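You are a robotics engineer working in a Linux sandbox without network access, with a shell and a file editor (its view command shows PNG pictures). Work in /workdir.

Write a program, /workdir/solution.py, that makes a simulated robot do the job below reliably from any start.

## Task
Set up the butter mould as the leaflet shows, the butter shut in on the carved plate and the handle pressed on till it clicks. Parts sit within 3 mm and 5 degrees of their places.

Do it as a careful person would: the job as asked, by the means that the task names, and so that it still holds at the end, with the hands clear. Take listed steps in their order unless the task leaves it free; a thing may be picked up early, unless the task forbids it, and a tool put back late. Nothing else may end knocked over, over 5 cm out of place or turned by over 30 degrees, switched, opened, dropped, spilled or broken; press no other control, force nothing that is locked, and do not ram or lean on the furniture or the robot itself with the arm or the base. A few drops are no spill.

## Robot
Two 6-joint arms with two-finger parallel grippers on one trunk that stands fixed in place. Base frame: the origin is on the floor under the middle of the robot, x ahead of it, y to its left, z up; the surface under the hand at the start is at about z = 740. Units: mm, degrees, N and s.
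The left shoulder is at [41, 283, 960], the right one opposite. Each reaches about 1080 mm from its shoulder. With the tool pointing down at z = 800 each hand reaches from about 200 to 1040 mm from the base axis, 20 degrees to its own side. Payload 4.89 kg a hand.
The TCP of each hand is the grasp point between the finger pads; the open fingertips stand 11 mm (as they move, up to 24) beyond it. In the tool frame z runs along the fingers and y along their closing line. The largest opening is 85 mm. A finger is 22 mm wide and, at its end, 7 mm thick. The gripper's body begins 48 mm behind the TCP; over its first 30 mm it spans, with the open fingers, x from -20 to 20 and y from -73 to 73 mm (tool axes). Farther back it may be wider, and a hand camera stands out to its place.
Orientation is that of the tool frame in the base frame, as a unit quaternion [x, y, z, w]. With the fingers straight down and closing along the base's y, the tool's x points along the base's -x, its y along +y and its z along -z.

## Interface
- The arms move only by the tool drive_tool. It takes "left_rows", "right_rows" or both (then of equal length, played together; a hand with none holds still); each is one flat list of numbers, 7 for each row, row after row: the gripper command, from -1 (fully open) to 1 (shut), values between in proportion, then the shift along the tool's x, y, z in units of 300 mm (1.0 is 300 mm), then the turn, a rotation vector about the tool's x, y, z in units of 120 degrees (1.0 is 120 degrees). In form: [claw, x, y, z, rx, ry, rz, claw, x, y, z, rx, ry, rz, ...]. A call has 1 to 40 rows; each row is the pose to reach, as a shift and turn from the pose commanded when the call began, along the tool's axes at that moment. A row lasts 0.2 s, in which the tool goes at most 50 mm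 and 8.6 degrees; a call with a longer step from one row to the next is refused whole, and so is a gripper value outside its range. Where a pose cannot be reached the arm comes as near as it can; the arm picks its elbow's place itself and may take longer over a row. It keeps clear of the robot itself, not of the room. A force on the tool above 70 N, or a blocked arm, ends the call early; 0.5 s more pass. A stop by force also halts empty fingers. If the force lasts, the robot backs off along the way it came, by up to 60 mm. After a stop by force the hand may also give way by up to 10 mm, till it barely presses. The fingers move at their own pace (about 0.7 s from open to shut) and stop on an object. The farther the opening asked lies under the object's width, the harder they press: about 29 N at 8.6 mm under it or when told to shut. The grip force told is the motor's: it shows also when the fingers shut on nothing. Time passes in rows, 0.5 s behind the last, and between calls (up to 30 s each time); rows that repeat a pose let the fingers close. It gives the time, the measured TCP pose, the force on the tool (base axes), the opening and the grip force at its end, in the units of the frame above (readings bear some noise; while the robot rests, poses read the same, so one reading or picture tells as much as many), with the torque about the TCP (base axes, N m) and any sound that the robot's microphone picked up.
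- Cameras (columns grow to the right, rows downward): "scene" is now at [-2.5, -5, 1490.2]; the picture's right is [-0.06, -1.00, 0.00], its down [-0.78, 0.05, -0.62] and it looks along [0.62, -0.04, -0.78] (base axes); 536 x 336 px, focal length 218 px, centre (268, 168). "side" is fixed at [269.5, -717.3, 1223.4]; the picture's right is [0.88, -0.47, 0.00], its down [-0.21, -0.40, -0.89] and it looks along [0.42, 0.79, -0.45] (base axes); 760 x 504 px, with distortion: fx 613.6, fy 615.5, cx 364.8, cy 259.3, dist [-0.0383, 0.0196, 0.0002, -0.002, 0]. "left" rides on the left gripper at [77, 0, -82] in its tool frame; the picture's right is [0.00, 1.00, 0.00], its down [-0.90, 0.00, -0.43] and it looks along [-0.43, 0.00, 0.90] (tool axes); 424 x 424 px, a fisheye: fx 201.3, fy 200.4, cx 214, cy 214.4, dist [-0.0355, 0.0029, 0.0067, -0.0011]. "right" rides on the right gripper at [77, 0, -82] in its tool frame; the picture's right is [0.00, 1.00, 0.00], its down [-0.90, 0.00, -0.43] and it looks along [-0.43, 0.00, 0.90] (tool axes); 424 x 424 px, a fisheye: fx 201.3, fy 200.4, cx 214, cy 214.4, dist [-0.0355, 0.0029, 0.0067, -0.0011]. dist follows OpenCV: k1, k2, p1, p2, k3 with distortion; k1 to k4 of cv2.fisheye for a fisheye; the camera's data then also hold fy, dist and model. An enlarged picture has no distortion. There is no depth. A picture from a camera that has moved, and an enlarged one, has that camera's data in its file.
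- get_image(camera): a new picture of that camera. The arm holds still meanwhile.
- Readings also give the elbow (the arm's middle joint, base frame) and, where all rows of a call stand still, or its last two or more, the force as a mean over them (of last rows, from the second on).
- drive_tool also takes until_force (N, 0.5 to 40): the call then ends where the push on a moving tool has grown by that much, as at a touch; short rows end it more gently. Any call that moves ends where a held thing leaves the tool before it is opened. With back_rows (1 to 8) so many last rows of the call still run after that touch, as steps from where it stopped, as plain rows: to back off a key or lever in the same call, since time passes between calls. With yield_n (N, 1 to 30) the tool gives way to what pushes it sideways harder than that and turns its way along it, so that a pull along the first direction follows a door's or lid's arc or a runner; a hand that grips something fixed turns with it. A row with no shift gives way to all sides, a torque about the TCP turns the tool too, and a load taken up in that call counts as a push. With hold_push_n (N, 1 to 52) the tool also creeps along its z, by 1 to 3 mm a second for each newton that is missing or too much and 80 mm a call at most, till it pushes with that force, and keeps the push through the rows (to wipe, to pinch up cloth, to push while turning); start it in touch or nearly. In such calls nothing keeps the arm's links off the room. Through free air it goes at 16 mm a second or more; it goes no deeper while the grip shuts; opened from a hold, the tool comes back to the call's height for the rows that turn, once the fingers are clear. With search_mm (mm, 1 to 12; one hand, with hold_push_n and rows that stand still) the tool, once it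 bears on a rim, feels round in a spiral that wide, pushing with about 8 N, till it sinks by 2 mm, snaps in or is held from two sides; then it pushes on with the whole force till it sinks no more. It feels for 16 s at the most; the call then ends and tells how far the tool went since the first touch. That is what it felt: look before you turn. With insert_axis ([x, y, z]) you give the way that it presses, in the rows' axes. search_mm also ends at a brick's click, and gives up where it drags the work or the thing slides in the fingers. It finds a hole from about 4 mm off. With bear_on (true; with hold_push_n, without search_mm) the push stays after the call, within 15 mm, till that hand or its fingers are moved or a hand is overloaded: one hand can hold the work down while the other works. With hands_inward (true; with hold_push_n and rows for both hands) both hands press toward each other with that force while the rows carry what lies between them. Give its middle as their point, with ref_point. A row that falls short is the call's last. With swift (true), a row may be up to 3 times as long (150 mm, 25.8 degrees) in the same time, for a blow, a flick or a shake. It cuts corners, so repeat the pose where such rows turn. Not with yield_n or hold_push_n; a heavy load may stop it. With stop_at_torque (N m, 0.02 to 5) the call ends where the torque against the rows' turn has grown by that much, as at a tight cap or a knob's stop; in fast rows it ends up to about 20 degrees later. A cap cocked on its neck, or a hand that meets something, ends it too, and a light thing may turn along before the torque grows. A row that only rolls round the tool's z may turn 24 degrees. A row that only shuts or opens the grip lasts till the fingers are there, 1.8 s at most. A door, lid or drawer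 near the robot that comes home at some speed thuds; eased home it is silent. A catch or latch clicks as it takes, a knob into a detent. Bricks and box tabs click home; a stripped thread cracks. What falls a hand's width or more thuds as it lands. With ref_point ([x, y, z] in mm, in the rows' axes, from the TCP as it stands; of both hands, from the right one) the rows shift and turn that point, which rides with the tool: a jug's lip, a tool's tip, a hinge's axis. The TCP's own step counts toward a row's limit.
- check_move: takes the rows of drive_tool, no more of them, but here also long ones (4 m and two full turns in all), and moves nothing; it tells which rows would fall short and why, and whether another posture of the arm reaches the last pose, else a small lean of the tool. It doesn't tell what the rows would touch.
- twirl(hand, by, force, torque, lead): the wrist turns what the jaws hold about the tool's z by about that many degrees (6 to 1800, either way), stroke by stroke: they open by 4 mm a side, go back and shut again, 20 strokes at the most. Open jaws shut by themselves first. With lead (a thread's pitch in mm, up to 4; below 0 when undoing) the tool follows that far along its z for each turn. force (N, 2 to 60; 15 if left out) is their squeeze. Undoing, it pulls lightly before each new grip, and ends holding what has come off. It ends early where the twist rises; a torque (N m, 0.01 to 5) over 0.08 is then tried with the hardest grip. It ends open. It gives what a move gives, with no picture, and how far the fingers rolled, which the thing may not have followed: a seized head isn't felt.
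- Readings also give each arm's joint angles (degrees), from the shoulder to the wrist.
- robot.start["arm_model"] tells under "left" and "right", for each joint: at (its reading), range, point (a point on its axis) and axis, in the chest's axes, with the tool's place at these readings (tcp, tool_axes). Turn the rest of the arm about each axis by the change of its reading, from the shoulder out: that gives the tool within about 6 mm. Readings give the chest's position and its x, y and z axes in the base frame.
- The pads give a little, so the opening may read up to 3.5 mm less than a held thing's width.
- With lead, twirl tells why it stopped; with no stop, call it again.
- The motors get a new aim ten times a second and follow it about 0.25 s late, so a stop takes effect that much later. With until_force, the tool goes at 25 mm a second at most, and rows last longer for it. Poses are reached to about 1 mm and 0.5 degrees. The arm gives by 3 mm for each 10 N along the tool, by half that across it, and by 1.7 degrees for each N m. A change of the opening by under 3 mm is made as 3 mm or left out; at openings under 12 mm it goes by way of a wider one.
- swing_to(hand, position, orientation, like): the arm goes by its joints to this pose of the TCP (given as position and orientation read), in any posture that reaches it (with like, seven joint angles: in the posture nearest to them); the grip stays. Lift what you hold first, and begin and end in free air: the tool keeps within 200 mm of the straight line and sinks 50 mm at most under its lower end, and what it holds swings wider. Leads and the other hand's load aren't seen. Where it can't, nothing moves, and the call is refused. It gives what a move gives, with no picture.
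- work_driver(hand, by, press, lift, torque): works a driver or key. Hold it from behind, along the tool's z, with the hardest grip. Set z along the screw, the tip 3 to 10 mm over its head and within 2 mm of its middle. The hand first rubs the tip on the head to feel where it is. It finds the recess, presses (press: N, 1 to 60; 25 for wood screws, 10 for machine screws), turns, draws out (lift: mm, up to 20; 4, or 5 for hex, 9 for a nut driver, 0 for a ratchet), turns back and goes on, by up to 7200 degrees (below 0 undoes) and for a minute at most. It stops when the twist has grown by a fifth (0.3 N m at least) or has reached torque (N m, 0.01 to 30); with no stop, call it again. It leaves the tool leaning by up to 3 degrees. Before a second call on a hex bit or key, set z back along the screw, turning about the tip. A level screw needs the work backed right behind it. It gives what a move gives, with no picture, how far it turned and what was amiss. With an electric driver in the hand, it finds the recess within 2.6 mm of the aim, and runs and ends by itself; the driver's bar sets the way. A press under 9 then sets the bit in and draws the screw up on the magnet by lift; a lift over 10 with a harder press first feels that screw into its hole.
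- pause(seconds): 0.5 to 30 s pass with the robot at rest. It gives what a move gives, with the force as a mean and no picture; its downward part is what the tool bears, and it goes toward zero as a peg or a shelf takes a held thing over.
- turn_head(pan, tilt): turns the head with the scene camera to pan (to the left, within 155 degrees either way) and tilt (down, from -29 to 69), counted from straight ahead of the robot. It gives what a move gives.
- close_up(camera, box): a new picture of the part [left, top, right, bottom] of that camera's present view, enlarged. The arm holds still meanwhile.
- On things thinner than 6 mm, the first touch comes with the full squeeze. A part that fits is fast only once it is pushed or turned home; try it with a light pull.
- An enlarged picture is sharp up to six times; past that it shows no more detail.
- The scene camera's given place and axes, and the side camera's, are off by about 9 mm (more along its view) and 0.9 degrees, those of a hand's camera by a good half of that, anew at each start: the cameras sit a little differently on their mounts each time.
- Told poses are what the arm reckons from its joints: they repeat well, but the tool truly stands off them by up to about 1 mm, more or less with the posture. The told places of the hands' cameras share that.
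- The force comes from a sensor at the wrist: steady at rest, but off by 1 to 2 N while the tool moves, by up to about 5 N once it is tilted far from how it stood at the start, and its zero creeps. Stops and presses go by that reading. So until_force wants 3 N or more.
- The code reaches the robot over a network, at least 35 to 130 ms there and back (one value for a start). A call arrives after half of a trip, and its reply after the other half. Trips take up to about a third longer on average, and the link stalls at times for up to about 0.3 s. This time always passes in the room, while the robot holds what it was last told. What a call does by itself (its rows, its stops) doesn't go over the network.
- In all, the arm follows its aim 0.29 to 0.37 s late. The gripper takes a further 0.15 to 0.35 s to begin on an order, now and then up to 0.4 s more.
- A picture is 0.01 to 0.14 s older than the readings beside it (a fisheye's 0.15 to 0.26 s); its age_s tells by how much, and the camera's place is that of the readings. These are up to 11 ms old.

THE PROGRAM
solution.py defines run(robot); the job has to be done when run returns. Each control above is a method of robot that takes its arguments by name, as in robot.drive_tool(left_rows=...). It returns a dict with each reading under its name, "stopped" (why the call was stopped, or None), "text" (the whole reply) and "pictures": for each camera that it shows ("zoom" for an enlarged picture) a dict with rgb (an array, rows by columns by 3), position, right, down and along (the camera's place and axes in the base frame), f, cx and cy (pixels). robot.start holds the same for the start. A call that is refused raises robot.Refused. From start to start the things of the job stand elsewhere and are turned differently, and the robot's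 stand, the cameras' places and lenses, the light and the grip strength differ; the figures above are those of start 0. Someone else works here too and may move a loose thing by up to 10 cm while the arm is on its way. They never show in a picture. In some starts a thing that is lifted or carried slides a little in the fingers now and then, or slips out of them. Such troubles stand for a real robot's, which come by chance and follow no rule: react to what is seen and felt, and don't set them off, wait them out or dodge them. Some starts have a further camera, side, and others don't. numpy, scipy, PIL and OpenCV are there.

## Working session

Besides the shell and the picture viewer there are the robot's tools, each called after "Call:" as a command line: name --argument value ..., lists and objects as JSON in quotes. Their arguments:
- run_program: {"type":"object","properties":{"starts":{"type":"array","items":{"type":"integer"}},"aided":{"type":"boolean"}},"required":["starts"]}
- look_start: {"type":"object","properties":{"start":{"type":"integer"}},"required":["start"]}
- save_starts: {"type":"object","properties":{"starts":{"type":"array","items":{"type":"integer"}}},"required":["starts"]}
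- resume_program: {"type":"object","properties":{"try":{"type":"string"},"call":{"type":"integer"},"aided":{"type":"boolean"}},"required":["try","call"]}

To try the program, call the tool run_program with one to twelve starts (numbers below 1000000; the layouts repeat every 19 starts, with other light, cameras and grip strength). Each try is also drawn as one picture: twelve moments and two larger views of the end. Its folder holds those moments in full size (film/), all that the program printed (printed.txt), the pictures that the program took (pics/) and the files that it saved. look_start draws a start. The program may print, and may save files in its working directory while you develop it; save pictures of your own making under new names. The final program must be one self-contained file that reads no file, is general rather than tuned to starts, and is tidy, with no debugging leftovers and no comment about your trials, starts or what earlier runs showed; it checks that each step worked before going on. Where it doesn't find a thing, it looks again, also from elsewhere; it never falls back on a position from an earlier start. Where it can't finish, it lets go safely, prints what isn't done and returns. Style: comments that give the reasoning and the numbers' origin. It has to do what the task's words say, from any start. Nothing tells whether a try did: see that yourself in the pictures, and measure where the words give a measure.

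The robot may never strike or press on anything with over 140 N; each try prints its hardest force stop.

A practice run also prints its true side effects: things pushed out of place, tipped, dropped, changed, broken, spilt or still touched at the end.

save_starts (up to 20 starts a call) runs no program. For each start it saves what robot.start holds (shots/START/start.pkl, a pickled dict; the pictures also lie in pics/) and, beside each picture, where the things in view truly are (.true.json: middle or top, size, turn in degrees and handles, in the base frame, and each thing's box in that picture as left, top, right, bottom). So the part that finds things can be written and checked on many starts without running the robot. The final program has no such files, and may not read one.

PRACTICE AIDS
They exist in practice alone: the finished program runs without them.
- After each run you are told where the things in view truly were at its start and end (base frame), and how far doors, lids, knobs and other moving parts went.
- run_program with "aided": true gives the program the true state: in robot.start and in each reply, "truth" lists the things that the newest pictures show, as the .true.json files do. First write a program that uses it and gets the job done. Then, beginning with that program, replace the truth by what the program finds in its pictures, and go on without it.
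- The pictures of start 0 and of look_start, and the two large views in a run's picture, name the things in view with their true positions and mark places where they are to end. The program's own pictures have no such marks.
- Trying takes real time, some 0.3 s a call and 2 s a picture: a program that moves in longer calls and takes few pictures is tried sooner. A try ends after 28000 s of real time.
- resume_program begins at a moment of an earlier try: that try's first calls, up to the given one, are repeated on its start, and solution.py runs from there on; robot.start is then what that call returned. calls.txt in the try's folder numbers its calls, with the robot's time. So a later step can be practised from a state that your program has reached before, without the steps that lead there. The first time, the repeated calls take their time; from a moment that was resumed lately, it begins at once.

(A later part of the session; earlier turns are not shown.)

```bash
cd /workdir && cat src/a_geometry.py src/b_things.py
```

```text
import copy
import itertools
from contextlib import suppress
from dataclasses import dataclass
from functools import cache, cached_property

import cv2
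import numpy as np
from scipy.spatial import ConvexHull, cKDTree
from scipy.spatial.transform import Rotation

# ---------------------------------------------------------------- poses (4 x 4, mm)

X, Y, Z = np.eye(3)
DOWN = np.diag([-1.0, 1.0, -1.0])        # fingers down, closing along y, camera toward the robot
inv = np.linalg.inv


def turn(axis, degrees):
    return Rotation.from_rotvec(np.radians(degrees) * np.asarray(axis, float)).as_matrix()


def pose(p=(0, 0, 0), R=np.eye(3)):
    T = np.eye(4)
    T[:3, :3], T[:3, 3] = R, p
    return T


def twist(x):
    """The pose for a shift (mm) and a rotation vector (radians)."""
    return pose(x[:3], Rotation.from_rotvec(x[3:]).as_matrix())


def untwist(T):
    return np.r_[T[:3, 3], Rotation.from_matrix(T[:3, :3]).as_rotvec()]


def moved(T, shift):
    return pose(shift) @ T


def backed(tool, distance):
    return tool @ pose((0, 0, -distance))


def apply(T, points):
    return np.asarray(points, float) @ T[:3, :3].T + T[:3, 3]


def into(T, points):
    """Base-frame points in the frame of this pose."""
    return (points - T[:3, 3]) @ T[:3, :3]


def unit(v):
    return v / (np.linalg.norm(v, axis=-1, keepdims=True) + 1e-12)


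def dot(a, b):
    return np.einsum("...i,...i", a, b)


def angle(a, b):
    return np.degrees(np.arccos(np.clip(unit(a) @ unit(b), -1, 1)))


def apart(A, B):
    """Distance (mm) and angle (degrees) between two poses."""
    x = untwist(inv(A) @ B)
    return np.linalg.norm(x[:3]), np.degrees(np.linalg.norm(x[3:]))


def swing(a, b):
    """The least rotation that takes direction a to direction b."""
    axis = np.cross(a, b)
    if np.linalg.norm(axis) < 1e-9:
        axis = np.cross(a, X if abs(a[0]) < 0.9 else Y)
    return turn(unit(axis), angle(a, b))


def tool_down(yaw=0.0, pitch=0.0):
    """Tool axes; a negative pitch leans the hand away from its camera, which then rides on top."""
    return turn(Z, yaw) @ DOWN @ turn(Y, -pitch)


def lean_and_yaw(R):
    """Splits tool axes into a lean from the vertical (rotation vector) and a yaw (degrees)."""
    lean = swing(-Z, R[:, 2])
    flat = lean.T @ R @ DOWN
    return Rotation.from_matrix(lean).as_rotvec(), np.degrees(np.arctan2(flat[1, 0], flat[0, 0]))


def yaw_of(tool):
    return lean_and_yaw(tool[:3, :3])[1]


def line(start, goal, step=45.0, degrees=8.0):
    """Tool poses along a straight line. The yaw never wraps, which keeps the wrist off its stops."""
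    (lean0, yaw0), (lean1, yaw1) = lean_and_yaw(start[:3, :3]), lean_and_yaw(goal[:3, :3])
    shift = goal[:3, 3] - start[:3, 3]
    turning = np.degrees(np.linalg.norm(lean1 - lean0)) + abs(yaw1 - yaw0)
    count = int(np.ceil(max(np.linalg.norm(shift) / step, turning / degrees, 1)))
    return [pose(start[:3, 3] + t * shift, Rotation.from_rotvec(lean0 + t * (lean1 - lean0)).as_matrix()
                 @ tool_down(yaw0 + t * (yaw1 - yaw0))) for t in np.arange(1, count + 1) / count]


def grid(*axes):
    return np.stack(np.meshgrid(*axes, indexing="ij"), -1).reshape(-1, len(axes))


# ---------------------------------------------------------------- shapes

def block(low, high):
    """A convex solid as outward normals and offsets."""
    return np.vstack([np.eye(3), -np.eye(3)]), np.r_[high, np.negative(low)].astype(float)


def wire(low, high, spacing=7.0):
    """Points along the twelve edges of a block."""
    runs = [np.linspace(a, b, int((b - a) / spacing) + 2) for a, b in zip(low, high)]
    return np.vstack([grid(*(run if i == axis else run[[0, -1]] for i, run in enumerate(runs)))
                      for axis in range(3)])


class Shape:
    """A thing's edges, as samples to look for in pictures, and the convex solids that it fills."""

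    def __init__(self, spacing=4.0):
        self.samples = np.zeros((0, 14))     # point, direction, both faces' normals, rounding, smooth
        self.solids, self.lengths, self.spacing = [], [], spacing

    @property
    def points(self):
        return self.samples[:, :3]

    @cached_property
    def core(self):
        """A lattice of points well inside the thing."""
        low, high = self.points.min(0), self.points.max(0)
        lattice = grid(*(np.linspace(a + 3, b - 3, int((b - a) / 6) + 2) for a, b in zip(low, high)))
        return lattice[depth_in([(self, np.eye(4))], lattice) > 2]

    @cached_property
    def hull(self):
        return self.points[ConvexHull(self.points).vertices]

    def around(self, T, margin):
        """The corners of a box about the thing, larger by this margin."""
        return apply(T, grid(*zip(self.points.min(0) - margin, self.points.max(0) + margin)))

    def edge(self, a, b, n1, n2, rounding=0.0, smooth=False):
        a, b = np.array(a, float), np.array(b, float)
        # A wall seen edge-on is placed by its short cross edges alone, so these get more samples.
        length = np.linalg.norm(b - a)
        count = max(5 if length > 9 else 1, round(length / (2.5 if smooth else self.spacing)))
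        rows = [np.r_[a + (b - a) * (i + 1) / (count + 1), unit(b - a), n1, n2, rounding, smooth]
                for i in range(count)]
        self.samples = np.vstack([self.samples, rows])
        self.lengths += [length / count] * count

    def prism(self, outline, width, rounding):
        """Edges of an anticlockwise outline in x and z, drawn out to this width along y."""
        corners = np.array([(x, 0, z) for x, z in outline], float)
        normals = unit(np.cross(Y, np.roll(corners, -1, 0) - corners))
        half = Y * width / 2
        for i, a in enumerate(corners):
            b = corners[(i + 1) % len(corners)]
            for side in (-1, 1):
                self.edge(a + side * half, b + side * half, normals[i], side * Y, rounding)
            square = np.cross(normals[i - 1], normals[i])[1] < -0.9       # hollows and chamfers are sharp
            self.edge(a - half, a + half, normals[i - 1], normals[i], rounding * square)
        return self

    def box(self, length, width, foot, top, rounding):
        x = length / 2
        self.solids.append(block((-x, -width / 2, foot), (x, width / 2, top)))
        return self.prism([(-x, foot), (x, foot), (x, top), (-x, top)], width, rounding)

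    def lathe(self, profile, sides=40):
        """A turned body about z from its (radius, z) profile, listed from the foot up."""
        profile = np.array(profile, float)
        steps = np.diff(profile, axis=0)
        slopes = np.vstack([(0, -1), unit(np.c_[steps[:, 1], -steps[:, 0]]), (0, 1)])
        spokes = [turn(Z, a)[:, 0] for a in np.arange(2 * sides) * 180 / sides]

        def at(pair, k):
            return pair[0] * spokes[k % (2 * sides)] + pair[1] * Z

        for i, ring in enumerate(profile):
            for k in range(0, 2 * sides, 2):
                if slopes[i][0] * slopes[i + 1][1] > slopes[i][1] * slopes[i + 1][0]:
                    self.edge(at(ring, k - 1), at(ring, k + 1), at(slopes[i], k), at(slopes[i + 1], k))
                if i:
                    self.edge(at(profile[i - 1], k), at(ring, k), at(slopes[i], k - 1),
                              at(slopes[i], k + 1), smooth=True)
            if i and steps[i - 1][1] > 0:
                normals = np.array([at(slopes[i], k) for k in range(0, 2 * sides, 4)] + [Z, -Z])
                self.solids.append((normals, np.r_[np.full(sides // 2, slopes[i] @ ring),
                                                   ring[1], -profile[i - 1][1]]))
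        return self


def wall(length, height, slot_at, slots_up):
    """A 10 mm board with two chamfered slots, 11 mm wide and 28 mm deep, in its top or bottom edge."""
    x, z = length / 2, height / 2
    a, b, floor, c = slot_at + 5.5, slot_at - 5.5, z - 28, 1.5
    half = np.array([(x, -z), (x, z), (a + c, z), (a, z - c), (a, floor), (b, floor), (b, z - c), (b - c, z)])
    outline = np.vstack([half, half[::-1] * (-1, 1)])
    sign = 1 if slots_up else -1
    shape = Shape().prism(sign * outline, 10, 0.8)
    for x0, x1, z0, z1 in ((-x, x, -z, floor), (-x, -a, floor, z), (-b, b, floor, z), (a, x, floor, z)):
        z0, z1 = sorted((sign * z0, sign * z1))
        shape.solids.append(block((x0, -5, z0), (x1, 5, z1)))
    return shape


def depth_in(things, points):
    """How deep each point lies in any of these (shape, pose) things; outside it is negative."""
    depth = np.full(len(points), -1e3)
    for shape, T in things:
        local = into(T, points).T
        for normals, offsets in shape.solids:
            depth = np.maximum(depth, (offsets[:, None] - normals @ local).min(0))
    return depth


def hidden(things, points, eye, grow):
    """Which points these (shape, pose) things, grown by so many mm, hide from the eye."""
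    result = np.zeros(len(points), bool)
    for shape, T in things:
        start = into(T, points).T
        ray = into(T, eye)[:, None] - start
        for normals, offsets in shape.solids:
            rate = normals @ ray + 1e-9
            cross = (offsets[:, None] + grow - normals @ start) / rate
            result |= np.where(rate < 0, cross, 0).max(0) < np.where(rate > 0, cross, 1).min(0)
    return result


# ---------------------------------------------------------------- the things, by their measured sizes

def tip_reach(gap):
    """How far the fingertips stand beyond the TCP; measured by touching a flat top."""
    return np.interp(gap, (0, 25, 38, 46, 60, 85), (24, 23.8, 22.5, 21.6, 18.8, 10.8))


@cache
def gripper(gap, camera=True):
    """The hand in its own frame, a little oversize: fingertips, linkages, body, wrist and camera."""
    tip, half = tip_reach(gap), gap / 2
    span = 64 + 9 * gap / 85
    blocks = [((-20, -12, -78), (20, 12, -56)), ((-40, -45, -200), (40, 45, -78))]
    for side in (-1, 1):
        for x, inner, outer, z0, z1 in ((11, half, half + 8, tip - 14, tip),
                                        (11, half, half + 14, tip - 38, tip - 14),
                                        (19, max(half - 6, min(half, 10)), min(half + 38, span), -48, tip - 36),
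                                        (20, 12, span, -78, -48)):
            y0, y1 = sorted((side * inner, side * outer))
            blocks.append(((-x, y0, z0), (x, y1, z1)))
    if camera:
        blocks.append(((40, -25, -135), (102, 25, -74)))
    shape = Shape()
    shape.solids = [block(*corners) for corners in blocks]
    shape.samples = np.vstack([wire(*corners) for corners in blocks])
    return shape


def butter(width):
    return Shape().box(89, width, -17, 17, 2.8)


def cuts(*corners):
    """These blocks and their mirror images across x = 0."""
    shape = Shape()
    shape.solids = [(normals * (side, 1, 1), offsets)
                    for normals, offsets in itertools.starmap(block, corners) for side in (-1, 1)]
    return shape


# The slab's frame is the middle of its top, with the grooves along y and x away from the robot.
SLAB = Shape().box(125, 180, -26, 0, 0)
BOARD_Z, TABLE_Z = -26, -38
PLATE = Shape().box(90, 46, -1, 9, 0.8).box(60, 24, -9, -1, 0.8)
SIDE = wall(150, 68, 51, True)
END = wall(104, 56, 29, False)
BUTTER = butter(45)
PRESSER = Shape().box(90, 46, -19, 3, 1.5).lathe([(6, 3), (6, 17.5), (4.5, 19)], 20)
HANDLE = Shape().lathe([(13, -21), (13, -1), (19, 5), (19, 15), (11, 21)])


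class Kind:
    """A kind of part. Its frame: x along its length, y across it, z up as it sits in the mould.

    colour: ranges of log(red / green), log(blue / green) and log(green), against the slab's white.
    rests: for each way that it can lie on a flat top, the direction in its frame that then points up.
    grips: (closing axis, width, place of the middle along that axis).
    entry: how far above its seat it first meets the mould; fall: how far above it may be let go."""

    def __init__(self, name, shape, colour, rests, grips=(), entry=0, fall=0):
        self.name, self.shape, self.colour, self.rests = name, shape, colour, rests
        self.grips, self.entry, self.fall = grips, entry, fall
        self.soft, self.round = shape is BUTTER, shape is HANDLE
        # The rotations that leave it as it was; a round part's in steps.
        spins = [turn(Z, a) for a in range(0, 360, 15 if self.round else 180)]
        self.likenesses = spins + [R @ turn(X, 180) for R in spins if self.soft]

    def degrees(self, A, B):
        """The angle between two poses of it, as far as it shows."""
        if self.round:
            return angle(A[:3, 2], B[:3, 2])
        cosine = max(np.trace(A[:3, :3].T @ B[:3, :3] @ R) - 1 for R in self.likenesses) / 2
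        return np.degrees(np.arccos(np.clip(cosine, -1, 1)))

    def alike(self, A, B, distance, degrees):
        return np.linalg.norm((A - B)[:3, 3]) < distance and self.degrees(A, B) < degrees


WHITE = ((-0.12, 0.12), (-0.15, 0.15), (-0.5, 0.5))
BEECH = ((0.15, 0.33), (-0.58, -0.28), (-1.3, -0.1))
CHERRY = ((0.3, 0.55), (-0.7, -0.28), (-1.8, -0.4))
YELLOW = ((0.0, 0.12), (-0.75, -0.35), (-0.7, 0.3))

MARBLE_SLAB = Kind("slab", SLAB, WHITE, [Z])
CARVED_PLATE = Kind("carved plate", PLATE, CHERRY, [Z, -Z, X, Y], [("y", 46, 0), ("z", 10, 4), ("z", 18, 0)], entry=8)
LONG_SIDE = Kind("long side", SIDE, BEECH, [Z, -Z, X, Y], [("y", 10, 0), ("z", 68, 0)], entry=12)
SHORT_END = Kind("short end", END, CHERRY, [Z, -Z, X, Y], [("y", 10, 0), ("z", 56, 0)], entry=56)
# The fingers don't fit between the walls, so butter and presser slide the last bit down between them.
BUTTER_PAT = Kind("butter", BUTTER, YELLOW, [Z, X, Y], [("y", 45, 0), ("z", 34, 0)], entry=46, fall=29)
# Overturned, the presser leans on its peg and a long or a short edge.
MOULD_PRESSER = Kind("presser", PRESSER, BEECH, [Z, X, Y, turn(X, 139)[2], turn(Y, 158)[2]],
                     [("y", 46, 0), ("z", 22, -8)], entry=12, fall=4)
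# On its side the handle lies on the rims of its foot and its head, 14 degrees off the level.
PRESSER_HANDLE = Kind("handle", HANDLE, CHERRY, [Z, -Z, turn(Y, 76)[2]], [("y", 38, 0), ("y", 26, 0)], entry=16)

# The leaflet's steps in its order, with each part's seat in the slab's frame.
ALONG = turn(Z, 90)
STEPS = [(CARVED_PLATE, pose((0, 0, 1), ALONG)),
         (LONG_SIDE, pose((29, 0, 22), ALONG)), (LONG_SIDE, pose((-29, 0, 22), ALONG)),
         (SHORT_END, pose((0, -51, 28))), (SHORT_END, pose((0, 51, 28))),
         (BUTTER_PAT, pose((0, 0, 27), ALONG)),
         (MOULD_PRESSER, pose((0, 0, 63), ALONG)),
         (PRESSER_HANDLE, pose((0, 0, 87)))]

# What stands about the mould and is only to be kept clear of. Each has its frame on the table top.
TABLE = Shape(500).box(3000, 3000, -50, 0, 0)
BOARD = Shape(8).box(300, 600, 0, 12, 0)
COUNTER = Shape(8).box(608, 608, 0, 164, 0)
LEAFLET = Shape(8).prism([(0, 0), (182, 0), (182, 260)], 420, 0)
LEAFLET.solids = [(np.array([unit(np.array([-260, 0, 182])), X, Y, -Y, -Z]), np.array([0, 182, 210, 210, 0]))]
# In the board's frame: its two racks, and in their slots the walls in the order of the steps.
RACKS = {Shape().box(108, 172, 12, 24, 0): pose((-60, 200, 0)), Shape().box(108, 126, 12, 24, 0): pose((65, 200, 0))}
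# The grooves and the pocket in the slab, and the slots in the racks.
HOLLOWS = {SLAB: cuts(((22, -77, -12), (36, 77, 9)), ((0, -32, -8), (14, 32, 9))),
           **{rack: cuts(((23, -half, 12), (37, half, 33))) for rack, half in zip(RACKS, (78, 55))}}
SLOTS = [pose((x, 200, 12 + z), ALONG) for x, z in ((-30, 34), (-90, 34), (35, 28), (95, 28))]
```

```bash
cd /workdir && cat src/c_vision.py
```

```text
# ---------------------------------------------------------------- pictures and model fitting

def camera_axes(picture):
    axes = np.array([picture["right"], picture["down"], picture["along"]]).T
    return Rotation.from_matrix(axes).as_matrix()


def project(lens, camera, points):
    """Pixels of base-frame points, for a plain or a fisheye lens; far outside for those behind it."""
    x, y, z = (points @ axis - camera[:3, 3] @ axis for axis in camera[:3, :3].T)
    if lens.get("model") == "fisheye":
        radius = np.hypot(x, y) + 1e-9
        theta = np.arctan2(radius, z)
        scale = theta * np.polyval(np.r_[lens["dist"][::-1], 1], theta ** 2) / radius
    else:
        scale = 1 / np.maximum(z, 1e-3)
    return np.stack([x * scale * lens["f"] + lens["cx"], y * scale * lens.get("fy", lens["f"]) + lens["cy"]], -1)


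def sample(image, pixels, how=cv2.INTER_LINEAR):
    return cv2.remap(image, pixels.astype(np.float32), None, how, borderMode=cv2.BORDER_REPLICATE)


def blur(image, sigma):
    return cv2.GaussianBlur(image, (0, 0), sigma)


def contrast_image(rgb):
    """Brightness and two colour ratios; shadows leave the ratios alone, so real edges count more."""
    r, g, b = cv2.split(blur(rgb.astype(np.float32), 0.8))
    light = (r + g + b) / 3
    gain = 150 / (light + 30)
    return cv2.merge([light, blur((r - g) * gain, 0.6) * 1.5, blur(((r + g) / 2 - b) * gain, 0.6)])


def edge_field(image, sigma, floor):
    """Edge direction as (cos, sin) of its doubled angle; the length saturates above this contrast."""
    smooth = blur(image, sigma)
    gx, gy = (cv2.Sobel(smooth, -1, dx, 1 - dx, scale=sigma / 8) for dx in (1, 0))
    xx, yy, xy = dot(gx, gx), dot(gy, gy), dot(gx, gy)
    return cv2.merge([xx - yy, 2 * xy]) / (xx + yy + floor ** 2)[..., None]


class View:
    """An undistorted picture, the place of its camera, the hand that was in it, and its white."""

    def __init__(self, picture, camera, hand=(), white=None):
        self.lens, self.camera, self.hand = picture, camera, list(hand)
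        self.rgb = picture["rgb"]
        self.white = np.percentile(self.rgb, 98) if white is None else white
        self.image = contrast_image(self.rgb)
        self.fields, self.tints = {}, {}

    @property
    def eye(self):
        return self.camera[:3, 3]

    def pixels(self, points):
        return project(self.lens, self.camera, points)

    def inside(self, pixels, margin=3):
        (height, width), u, v = self.rgb.shape[:2], pixels[..., 0], pixels[..., 1]
        return (u > margin) & (v > margin) & (u < width - 1 - margin) & (v < height - 1 - margin)

    def scale(self, point):
        """Pixels to the mm at this point."""
        return self.lens["f"] / max(20.0, (point - self.eye) @ self.camera[:3, 2])

    def field(self, sigma):
        sigma = float(np.clip(round(sigma), 1, 6))
        if sigma not in self.fields:
            self.fields[sigma] = edge_field(self.image, sigma, 2.5)
        return self.fields[sigma]

    def tint(self, colour):
        """How well each pixel matches the colour, from 0 to 1."""
        if colour not in self.tints:
            r, g, b = cv2.split(np.log(blur(self.rgb.astype(np.float32), 1.0) / self.white + 0.01))
            miss = sum(((value - np.clip(value, *span)) / slack) ** 2
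                       for value, span, slack in zip((r - g, b - g, g), colour, (0.05, 0.09, 0.25)))
            self.tints[colour] = np.exp(-miss).astype(np.float32)
        return self.tints[colour]

    def only(self, colour):
        """The same view with no edges but those about this colour."""
        view = copy.copy(self)
        view.image, view.fields = cv2.merge([100 * self.tint(colour)] * 3), {}
        return view

    @cached_property
    def rays(self):
        """For each pixel, how far it looks to the right and down."""
        rows, columns = np.indices(self.rgb.shape[:2], np.float32)
        return np.float32([columns - self.lens["cx"], rows - self.lens["cy"]]) / np.float32(self.lens["f"])

    @cached_property
    def unhindered(self):
        """1 for the pixels that look past the hand."""
        rays = cv2.resize(np.dstack([*self.rays, np.ones_like(self.rays[0])]), (50, 50))
        free = ~hidden(self.hand, apply(self.camera, 300 * rays.reshape(-1, 3)), self.eye, 1.0)
        return cv2.resize(free.reshape(50, 50).astype(np.float32), self.rgb.shape[1::-1])

    def shows(self, points, others=()):
        """Which of the points are in the picture and not hidden."""
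        return (self.inside(self.pixels(points)) & ~hidden(others, points, self.eye, -0.5)
                & ~hidden(self.hand, points, self.eye, 1.0))

    def edges(self, shape, T, others=()):
        """The shape's edge samples that show: points, their normals in the picture, which are outline."""
        s = shape.samples
        points = apply(T, s[:, :3])
        along, n1, n2 = (s[:, i:i + 3] @ T[:3, :3].T for i in (3, 6, 9))
        ray = unit(self.eye - points)
        f1, f2 = dot(n1, ray), dot(n2, ray)
        outline = (f1 > 0) != (f2 > 0)
        # A crease beside a face seen at a glancing angle merges with the outline next to it.
        keep = outline | ((np.minimum(f1, f2) > 0.2) & (s[:, 13] == 0))
        # A rounded edge shows where the ray grazes it, or as a crease half way round it.
        graze = unit(np.cross(along, ray))
        out = np.where(outline[:, None], graze * np.sign(dot(graze, n1 + n2))[:, None], unit(n1 + n2))
        points += s[:, 12:13] * (out - n1 - n2)
        keep &= self.inside(self.pixels(points))
        points, along, out, outline = points[keep], along[keep], out[keep], outline[keep]
        keep = self.shows(points, others) & ~hidden([(shape, T)], points + 1.3 * out, self.eye, 0)
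        points = points[keep]
        tangent = unit(self.pixels(points + along[keep]) - self.pixels(points))
        return points, tangent[:, ::-1] * (-1, 1), outline[keep]

    def find_edges(self, pixels, normals, reach):
        """Offset (pixels) and contrast of the best edge within reach across each expected one."""
        step = max(0.5, reach / 24)
        offsets = np.arange(-np.ceil(reach / step) - 2, np.ceil(reach / step) + 2.5) * step
        line = pixels[:, None] + offsets[:, None] * normals[:, None]
        tangent = normals[:, None, ::-1] * (-1, 1)
        profile = sum(sample(self.image, line + k * tangent) for k in (-3, -1.5, 0, 1.5, 3)) / 5
        slope = np.linalg.norm(profile[:, 2:] - profile[:, :-2], axis=2) / (2 * step)
        before, here, after = slope[:, :-2], slope[:, 1:-1], slope[:, 2:]
        offsets = offsets[2:-2]
        merit = np.sqrt(here) * np.exp(-(offsets / reach) ** 2) * ((here >= before) & (here > after))
        best = np.arange(len(pixels)), merit.argmax(1)
        a, b, c = before[best], here[best], after[best]
        vertex = np.clip(0.5 * (a - c) / np.minimum(a - 2 * b + c, -1e-6), -1, 1)
        return offsets[best[1]] + vertex * step, b * (merit[best] > 0)

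    def misfit(self, shape, T, others, reach):
        """For each edge sample: point, gradient, offset (mm) to the edge seen, weight, outline or not.

        The gradient tells how the offset shrinks as the point moves."""
        points, normals, outline = self.edges(shape, T, others)
        if not len(points):
            return points, points, *np.zeros((2, 0)), outline
        pixels, scale = self.pixels(points), self.scale(T[:3, 3])
        offset, contrast = self.find_edges(pixels, normals, max(2.0, reach * scale))
        gradient = np.stack([dot(self.pixels(points + 0.1 * axis) - pixels, normals)
                             for axis in np.eye(3)], 1) / (0.1 * scale)
        # Grain and wood figure give slopes of 1 to 2 levels a pixel, a true edge 3 and far more.
        weight = np.clip((contrast - 1) / 2, 0, 1)
        return points, gradient, offset / scale, weight, outline


def robust(offset, weight, outline, reach):
    """Least-squares weights: creases are less exact than outlines, and far offsets are other edges."""
    return weight * np.where(outline, 1, 0.3) / (1 + (offset / (0.3 * reach)) ** 2) ** 2


def edge_scores(views, shape, T, others, moves, sigma):
    """For each small move (shift and rotation vector in base axes), how well the edges match the blurred pictures'."""
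    total, count = np.zeros(len(moves)), 0.0
    for view in views:
        points, normals, outline = view.edges(shape, T, others)
        if len(points):
            thin = slice(None, None, 1 + len(points) // 120)
            points, (nx, ny), weight = points[thin], normals[thin].T, np.where(outline[thin], 1, 0.4)
            pixels = view.pixels(points + moves[:, None, :3] + np.cross(moves[:, None, 3:], points - T[:3, 3]))
            found = sample(view.field(sigma * view.scale(T[:3, 3])), pixels)
            total += (dot(found, np.c_[nx * nx - ny * ny, 2 * nx * ny]) * view.inside(pixels)) @ weight
            count += weight.sum()
    return total / (count + 5)


def slide(views, shape, T, others, directions, reach, step=2.0):
    """Tries all shifts along two directions; gives the best edge score and its pose."""
    span = np.arange(-reach, reach + 0.1, step)
    shifts = grid(span, span) @ np.array(directions)
    scores = edge_scores(views, shape, T, others, np.c_[shifts, 0 * shifts], 0.4 * step)
    scores -= 0.05 * np.linalg.norm(shifts, axis=1) / reach
    return scores.max(), moved(T, shifts[scores.argmax()])


def home_in(views, shape, T, others):
    """Betters a rough pose: tries moves at random, each round about the best of the round before."""
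    chance, spread = np.random.default_rng(0), np.diag(np.r_[4, 4, 5, np.radians([8, 8, 8])] ** 2)
    for sigma in (2.0, 1.5, 1.2, 1.0, 0.8):
        moves = chance.multivariate_normal(np.zeros(6), spread, 600)
        best = moves[np.argsort(edge_scores(views, shape, T, others, moves, sigma))[-20:]]
        move, spread = best.mean(0), np.cov(best.T) + 0.1 * spread
        T = pose(T[:3, 3] + move[:3], twist(move)[:3, :3] @ T[:3, :3])
    return T


def evidence(views, shape, T, others=(), within=0.7):
    """The share of the outline that lies on picture edges, and a count of all edges for and against."""
    found, outlined, count = 0.0, 0, 0.0
    for view in views:
        _, _, offset, weight, outline = view.misfit(shape, T, others, 2 * within)
        miss = np.abs(offset) / max(within, 1 / view.scale(T[:3, 3]))
        found, outlined = found + weight[outline & (miss < 1)].sum(), outlined + outline.sum()
        count += (1.7 * weight * np.exp(-miss ** 2) - 0.7) @ np.where(outline, 1, 0.5)
    return found / max(outlined, 15), count


def support(views, shape, T, others=(), within=0.7):
    return evidence(views, shape, T, others, within)[0]


def colour_match(views, kind, T, others=()):
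    """How well the colour where the part should show is its own, from 0 to 1."""
    points, values = apply(T, kind.shape.core), []
    for view in views:
        shown = points[view.shows(points, others)]
        if len(shown):
            values += list(sample(view.tint(kind.colour), view.pixels(shown)[None])[0])
    return sum(values) / max(len(values), 5)


def certainty(views, kind, T, others):
    """Up to 1.3; under 0.85 the part is not there. Gloss and shade can spoil the colour, so it counts less."""
    return support(views, kind.shape, T, others) + 0.3 * colour_match(views, kind, T, others)


def fit(views, shape, T, others=(), freedom=(20, 20, 20, 20, 20, 20), reach=5.0, axes=None):
    """Draws the shape onto the pictures' edges (Gauss-Newton) and gives its pose.

    freedom: the expected errors of T along and about its own or the given axes, in mm and degrees."""
    basis = np.kron(np.eye(2), np.eye(3) if axes is None else T[:3, :3].T @ axes)
    stiffness = basis / np.r_[freedom[:3], np.radians(freedom[3:])] ** 2 @ basis.T
    start = T
    for reach in np.geomspace(reach, 1.0, 9):
        H, b = stiffness.copy(), -stiffness @ untwist(inv(start) @ T)
        for view in views:
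            points, gradient, offset, weight, outline = view.misfit(shape, T, others, reach)
            gradient = gradient @ T[:3, :3]
            J = np.c_[gradient, np.cross(into(T, points), gradient)]
            weighted = J.T * robust(offset, weight, outline, reach) / (0.6 * reach) ** 2
            H, b = H + weighted @ J, b + weighted @ offset
        T = T @ twist(np.linalg.solve(H, b))
    return T


def fit_mount(views, slab):
    """Finds how a hand camera sits on its mount, and the level slab's pose, from views of the slab."""
    told, masks = [view.camera for view in views], [view.only(WHITE) for view in views]
    # Expected errors: 5 mm (10 along the view) and 0.6 degrees for the mount; the slab is level.
    stiffness = np.diag(1 / np.r_[5, 5, 10, [0.01] * 3, 30, 30, 30, 1e-5, 1e-5, 0.2] ** 2)
    x = np.zeros(12)
    for reach in np.r_[np.geomspace(45, 1, 18), 1]:
        H, b = stiffness.copy(), -stiffness @ x
        T = slab @ twist(x[6:])
        # From afar the edges of the racks would pass for the slab's, so at first only white counts.
        for view, camera in zip(masks if reach > 5 else views, told):
            view.camera = camera @ twist(x[:6])
            points, gradient, offset, weight, outline = view.misfit(SLAB, T, (), reach)
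            J = []
            for frame, sign in ((view.camera, -1), (T, 1)):
                local = sign * gradient @ frame[:3, :3]
                J += [local, np.cross(into(frame, points), local)]
            J = np.hstack(J)
            weighted = J.T * robust(offset, weight, outline, reach) / (0.6 * reach) ** 2
            H, b = H + weighted @ J, b + weighted @ offset
        x += np.linalg.solve(H, b)
    return twist(x[:6]), slab @ twist(x[6:])


# ---------------------------------------------------------------- searching pictures for a part

STOREY = 38 / 3     # mm; the tops of table, board, racks and slab are about this far above each other
CELLS = 2
CELL = STOREY / CELLS


def buried(things, points):
    """How deep each point lies in any of these things, and not in a groove or slot of theirs."""
    hollows = [(HOLLOWS[shape], T) for shape, T in things if shape in HOLLOWS]
    return np.minimum(depth_in(things, points), -depth_in(hollows, points))


class Lattice:
    """What several views tell of each point of a block of space: edges by their direction, and colour."""

    def __init__(self, views, others, corner, size):
        self.views, self.size, self.known, self.count = [], size, {}, 0
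        # z runs slowest, so that a shift of the whole lattice is a slice of its flat array.
        layer = corner + CELL * grid([0], np.arange(size[1]), np.arange(size[0]))[:, ::-1]
        self.taken = np.ravel([buried(others, layer + z * CELL * Z) > CELL for z in range(size[2])])
        for view in views:
            free, scale = view.unhindered, view.scale(layer.mean(0) + 30 * Z)
            pixels = np.array([view.pixels(layer + z * CELL * Z) for z in range(size[2])], np.float32)
            seen = (sample(free, pixels) > 0.5) & view.inside(pixels)
            # The edges of what is known already would pass for those of the part that is sought.
            fresh = np.ones_like(free)
            for shape, T in others:
                for pixel in view.pixels(view.edges(shape, T, [thing for thing in others if thing[0] is not shape])[0]):
                    cv2.circle(fresh, np.round(pixel).astype(int), round(2.5 * scale), 0, -1)
            self.count += seen.astype(np.float32)
            self.views.append((view, np.where(seen[..., None], pixels + 0.5, -1).astype(np.int16),
                               view.field(scale) * fresh[..., None], 2 * round(0.6 * CELL * scale) + 1))

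    def agreed(self, images, chance):
        """Up to 100 where all views that see a point show a thing there; below 0 where few do."""
        total = sum(cv2.remap(image, pixels, None, cv2.INTER_NEAREST)
                    for image, (_, pixels, _, _) in zip(images, self.views))
        share = total / np.maximum(self.count, 1)
        return (50 * (share ** 2 - chance) * np.minimum(self.count, 2)).astype(np.int16).ravel()

    def colour(self, colour):
        """A part can't be inside another thing, however much the leaflet's drawings look like it."""
        return np.where(self.taken, np.int16(-300), self.agreed([view.tint(colour) for view, *_ in self.views], 0.5))

    def edges(self, directions):
        """For each direction, the edges that run about that way."""
        keys = np.round(2.4 * directions / np.abs(directions).max(1, keepdims=True)).astype(int)
        keys = [max(tuple(a), tuple(b)) for a, b in zip(keys.tolist(), (-keys).tolist())]
        for key in set(keys) - set(self.known):
            images = []
            for view, _, field, spread in self.views:
                x, y, z = np.float32(key @ view.camera[:3, :3])
                u, v = x - view.rays[0] * z, y - view.rays[1] * z
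                match = (field[..., 0] * (v * v - u * u) - field[..., 1] * 2 * u * v) / (u * u + v * v + 1e-6)
                images.append(cv2.dilate(np.maximum(match, 0), np.ones((spread, spread))))
            self.known[key] = self.agreed(images, 0.2)
        return [self.known[key] for key in keys]

    def index(self, points):
        """Where in the flat arrays these offsets from the corner lie."""
        return (np.round(points / CELL).astype(int) @ (1, self.size[0], self.size[0] * self.size[1])).tolist()


@cache
def attitudes(kind, tilt):
    """The ways that a part can be turned up to this tilt, in steps that move its ends by two cells."""
    step = min(15, np.degrees(2 * CELL / np.linalg.norm(kind.shape.points, axis=1).max()))
    angles = [(yaw, -rise, roll) for rise in np.linspace(0, 90, round(90 / step) + 1)
              for roll in ([0] if kind.round else range(0, 360, 15))
              for yaw in np.arange(0, 360 if rise else 180, step / max(np.cos(np.radians(rise)), 0.01))]
    turns = Rotation.from_euler("ZYX", angles, degrees=True).as_matrix()
    if kind.round:
        return np.vstack([turns @ turn(Y, 90), turns @ turn(Y, -90)])
    return turns[turns[:, 2, 2] > np.cos(np.radians(tilt)) - 1e-6]


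def candidates(views, kind, others, foot, radius, levels=1, tilt=180):
    """Rough poses of a part, the likeliest first. Its lowest point is within the radius of the foot,
    on that level or one of the next higher ones."""
    shape, turns = kind.shape, attitudes(kind, tilt)
    half, span = int(np.linalg.norm(shape.points, axis=1).max() / CELL) + 1, 2 * int(radius / CELL) + 1
    width, height = span + 2 * half, int(np.ptp(turns[:, 2] @ shape.hull.T, axis=1).max() / CELL) + 2
    corner = foot - CELL * (width // 2) * (X + Y)
    lattice = Lattice(views, others, corner, (width, width, CELLS * levels + height))
    colour, eye = lattice.colour(kind.colour), unit(np.mean([view.eye for view in views], 0) - foot)
    # Each sample stands for about 7 mm of edge, and the colour counts as much as 140 mm of it.
    samples = shape.samples[np.diff(np.cumsum(shape.lengths) // 7, prepend=0) > 0]
    points, along, n1, n2 = (samples[:, i:i + 3] for i in (0, 3, 6, 9))
    directions, which = np.unique(np.round(along, 3), axis=0, return_inverse=True)
    core, found = shape.core[np.linspace(0, len(shape.core) - 1, 20).astype(int)], []
    for R in turns:
        f1, f2 = n1 @ (eye @ R), n2 @ (eye @ R)
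        shown = (np.maximum(f1, f2) > 0.1) & (np.abs(along @ (eye @ R)) < 0.95)
        shown &= (samples[:, 13] == 0) | (np.minimum(f1, f2) < 0.1)
        middle = np.array([half * CELL, half * CELL, -(shape.hull @ R[2]).min()])
        edges = lattice.edges(directions @ R.T)
        score = np.zeros((levels, span * width), np.int16)
        for channel, at in zip([edges[i] for i in which[shown]] + [colour] * len(core),
                               lattice.index(np.vstack([points[shown], core]) @ R.T + middle)):
            score += channel[at:at + CELLS * levels * width ** 2].reshape(levels, -1)[:, :span * width]
        score = score.reshape(levels, span, width)[..., :span]
        level, y, x = np.unravel_index(score.argmax(), score.shape)
        found.append((score[level, y, x], pose(corner + middle + CELL * np.array([x, y, CELLS * level]), R)))
    taken = []
    for _, T in sorted(found, key=lambda pair: -pair[0]):
        if not any(kind.alike(T, U, 12, 20) for U in taken):
            taken.append(T)
            yield T


def sticks_in(shape, T, others, slack=4.5):
    """Whether the part would run through something."""
    return (np.mean(buried(others, apply(T, shape.core)) > slack / 2) > 0.08
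            or buried(others, apply(T, shape.points)).max() > slack)


def would_rest(shape, T, others, slack=4.5):
    """Whether the part's centre of mass is over what it touches."""
    points, centre = apply(T, shape.points), apply(T, shape.core.mean(0))
    touching = points[depth_in(others, points) > -slack, :2].astype(np.float32)
    return len(touching) > 0 and cv2.pointPolygonTest(cv2.convexHull(touching), centre[:2], True) > -slack


def best_views(views, point, count=3):
    """The views that show this point largest."""
    showing = [view for view in views if view.inside(view.pixels(point), 25) and view.shows(point[None])[0]]
    return sorted(showing, key=lambda view: -view.scale(point))[:count]


def locate(views, kind, guesses, others):
    """Fits the part at the first guesses; gives the poses that the pictures bear out, the best first."""
    shape, found, enough = kind.shape, [], 40
    for tried, T in enumerate(T for T in itertools.islice(guesses, 300) if not sticks_in(shape, T, others, 10)):
        near = best_views(views, T[:3, 3])
        T = fit(near, shape, home_in(near, shape, T, others), others, reach=3)
        (share, count), colour = evidence(near, shape, T, others), colour_match(near, kind, T, others)
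        if share + 0.3 * colour > 0.75 and colour > 0.3 and not sticks_in(shape, T, others):
            # It may lean on something that has itself been moved, so a want of support is no veto.
            found.append((count * share * colour * (1 if would_rest(shape, T, others) else 0.6), T))
            # A part fitted the wrong way up can have 80 % of its outline on edges, but hardly 90.
            enough = min(enough, 4 if share > 0.9 and count > 120 else 24)
        if tried >= enough:
            break
    ranked = [T for _, T in sorted(found, key=lambda pair: -pair[0])]
    return [T for i, T in enumerate(ranked) if all(np.linalg.norm((T - U)[:3, 3]) > 20 for U in ranked[:i])]
```

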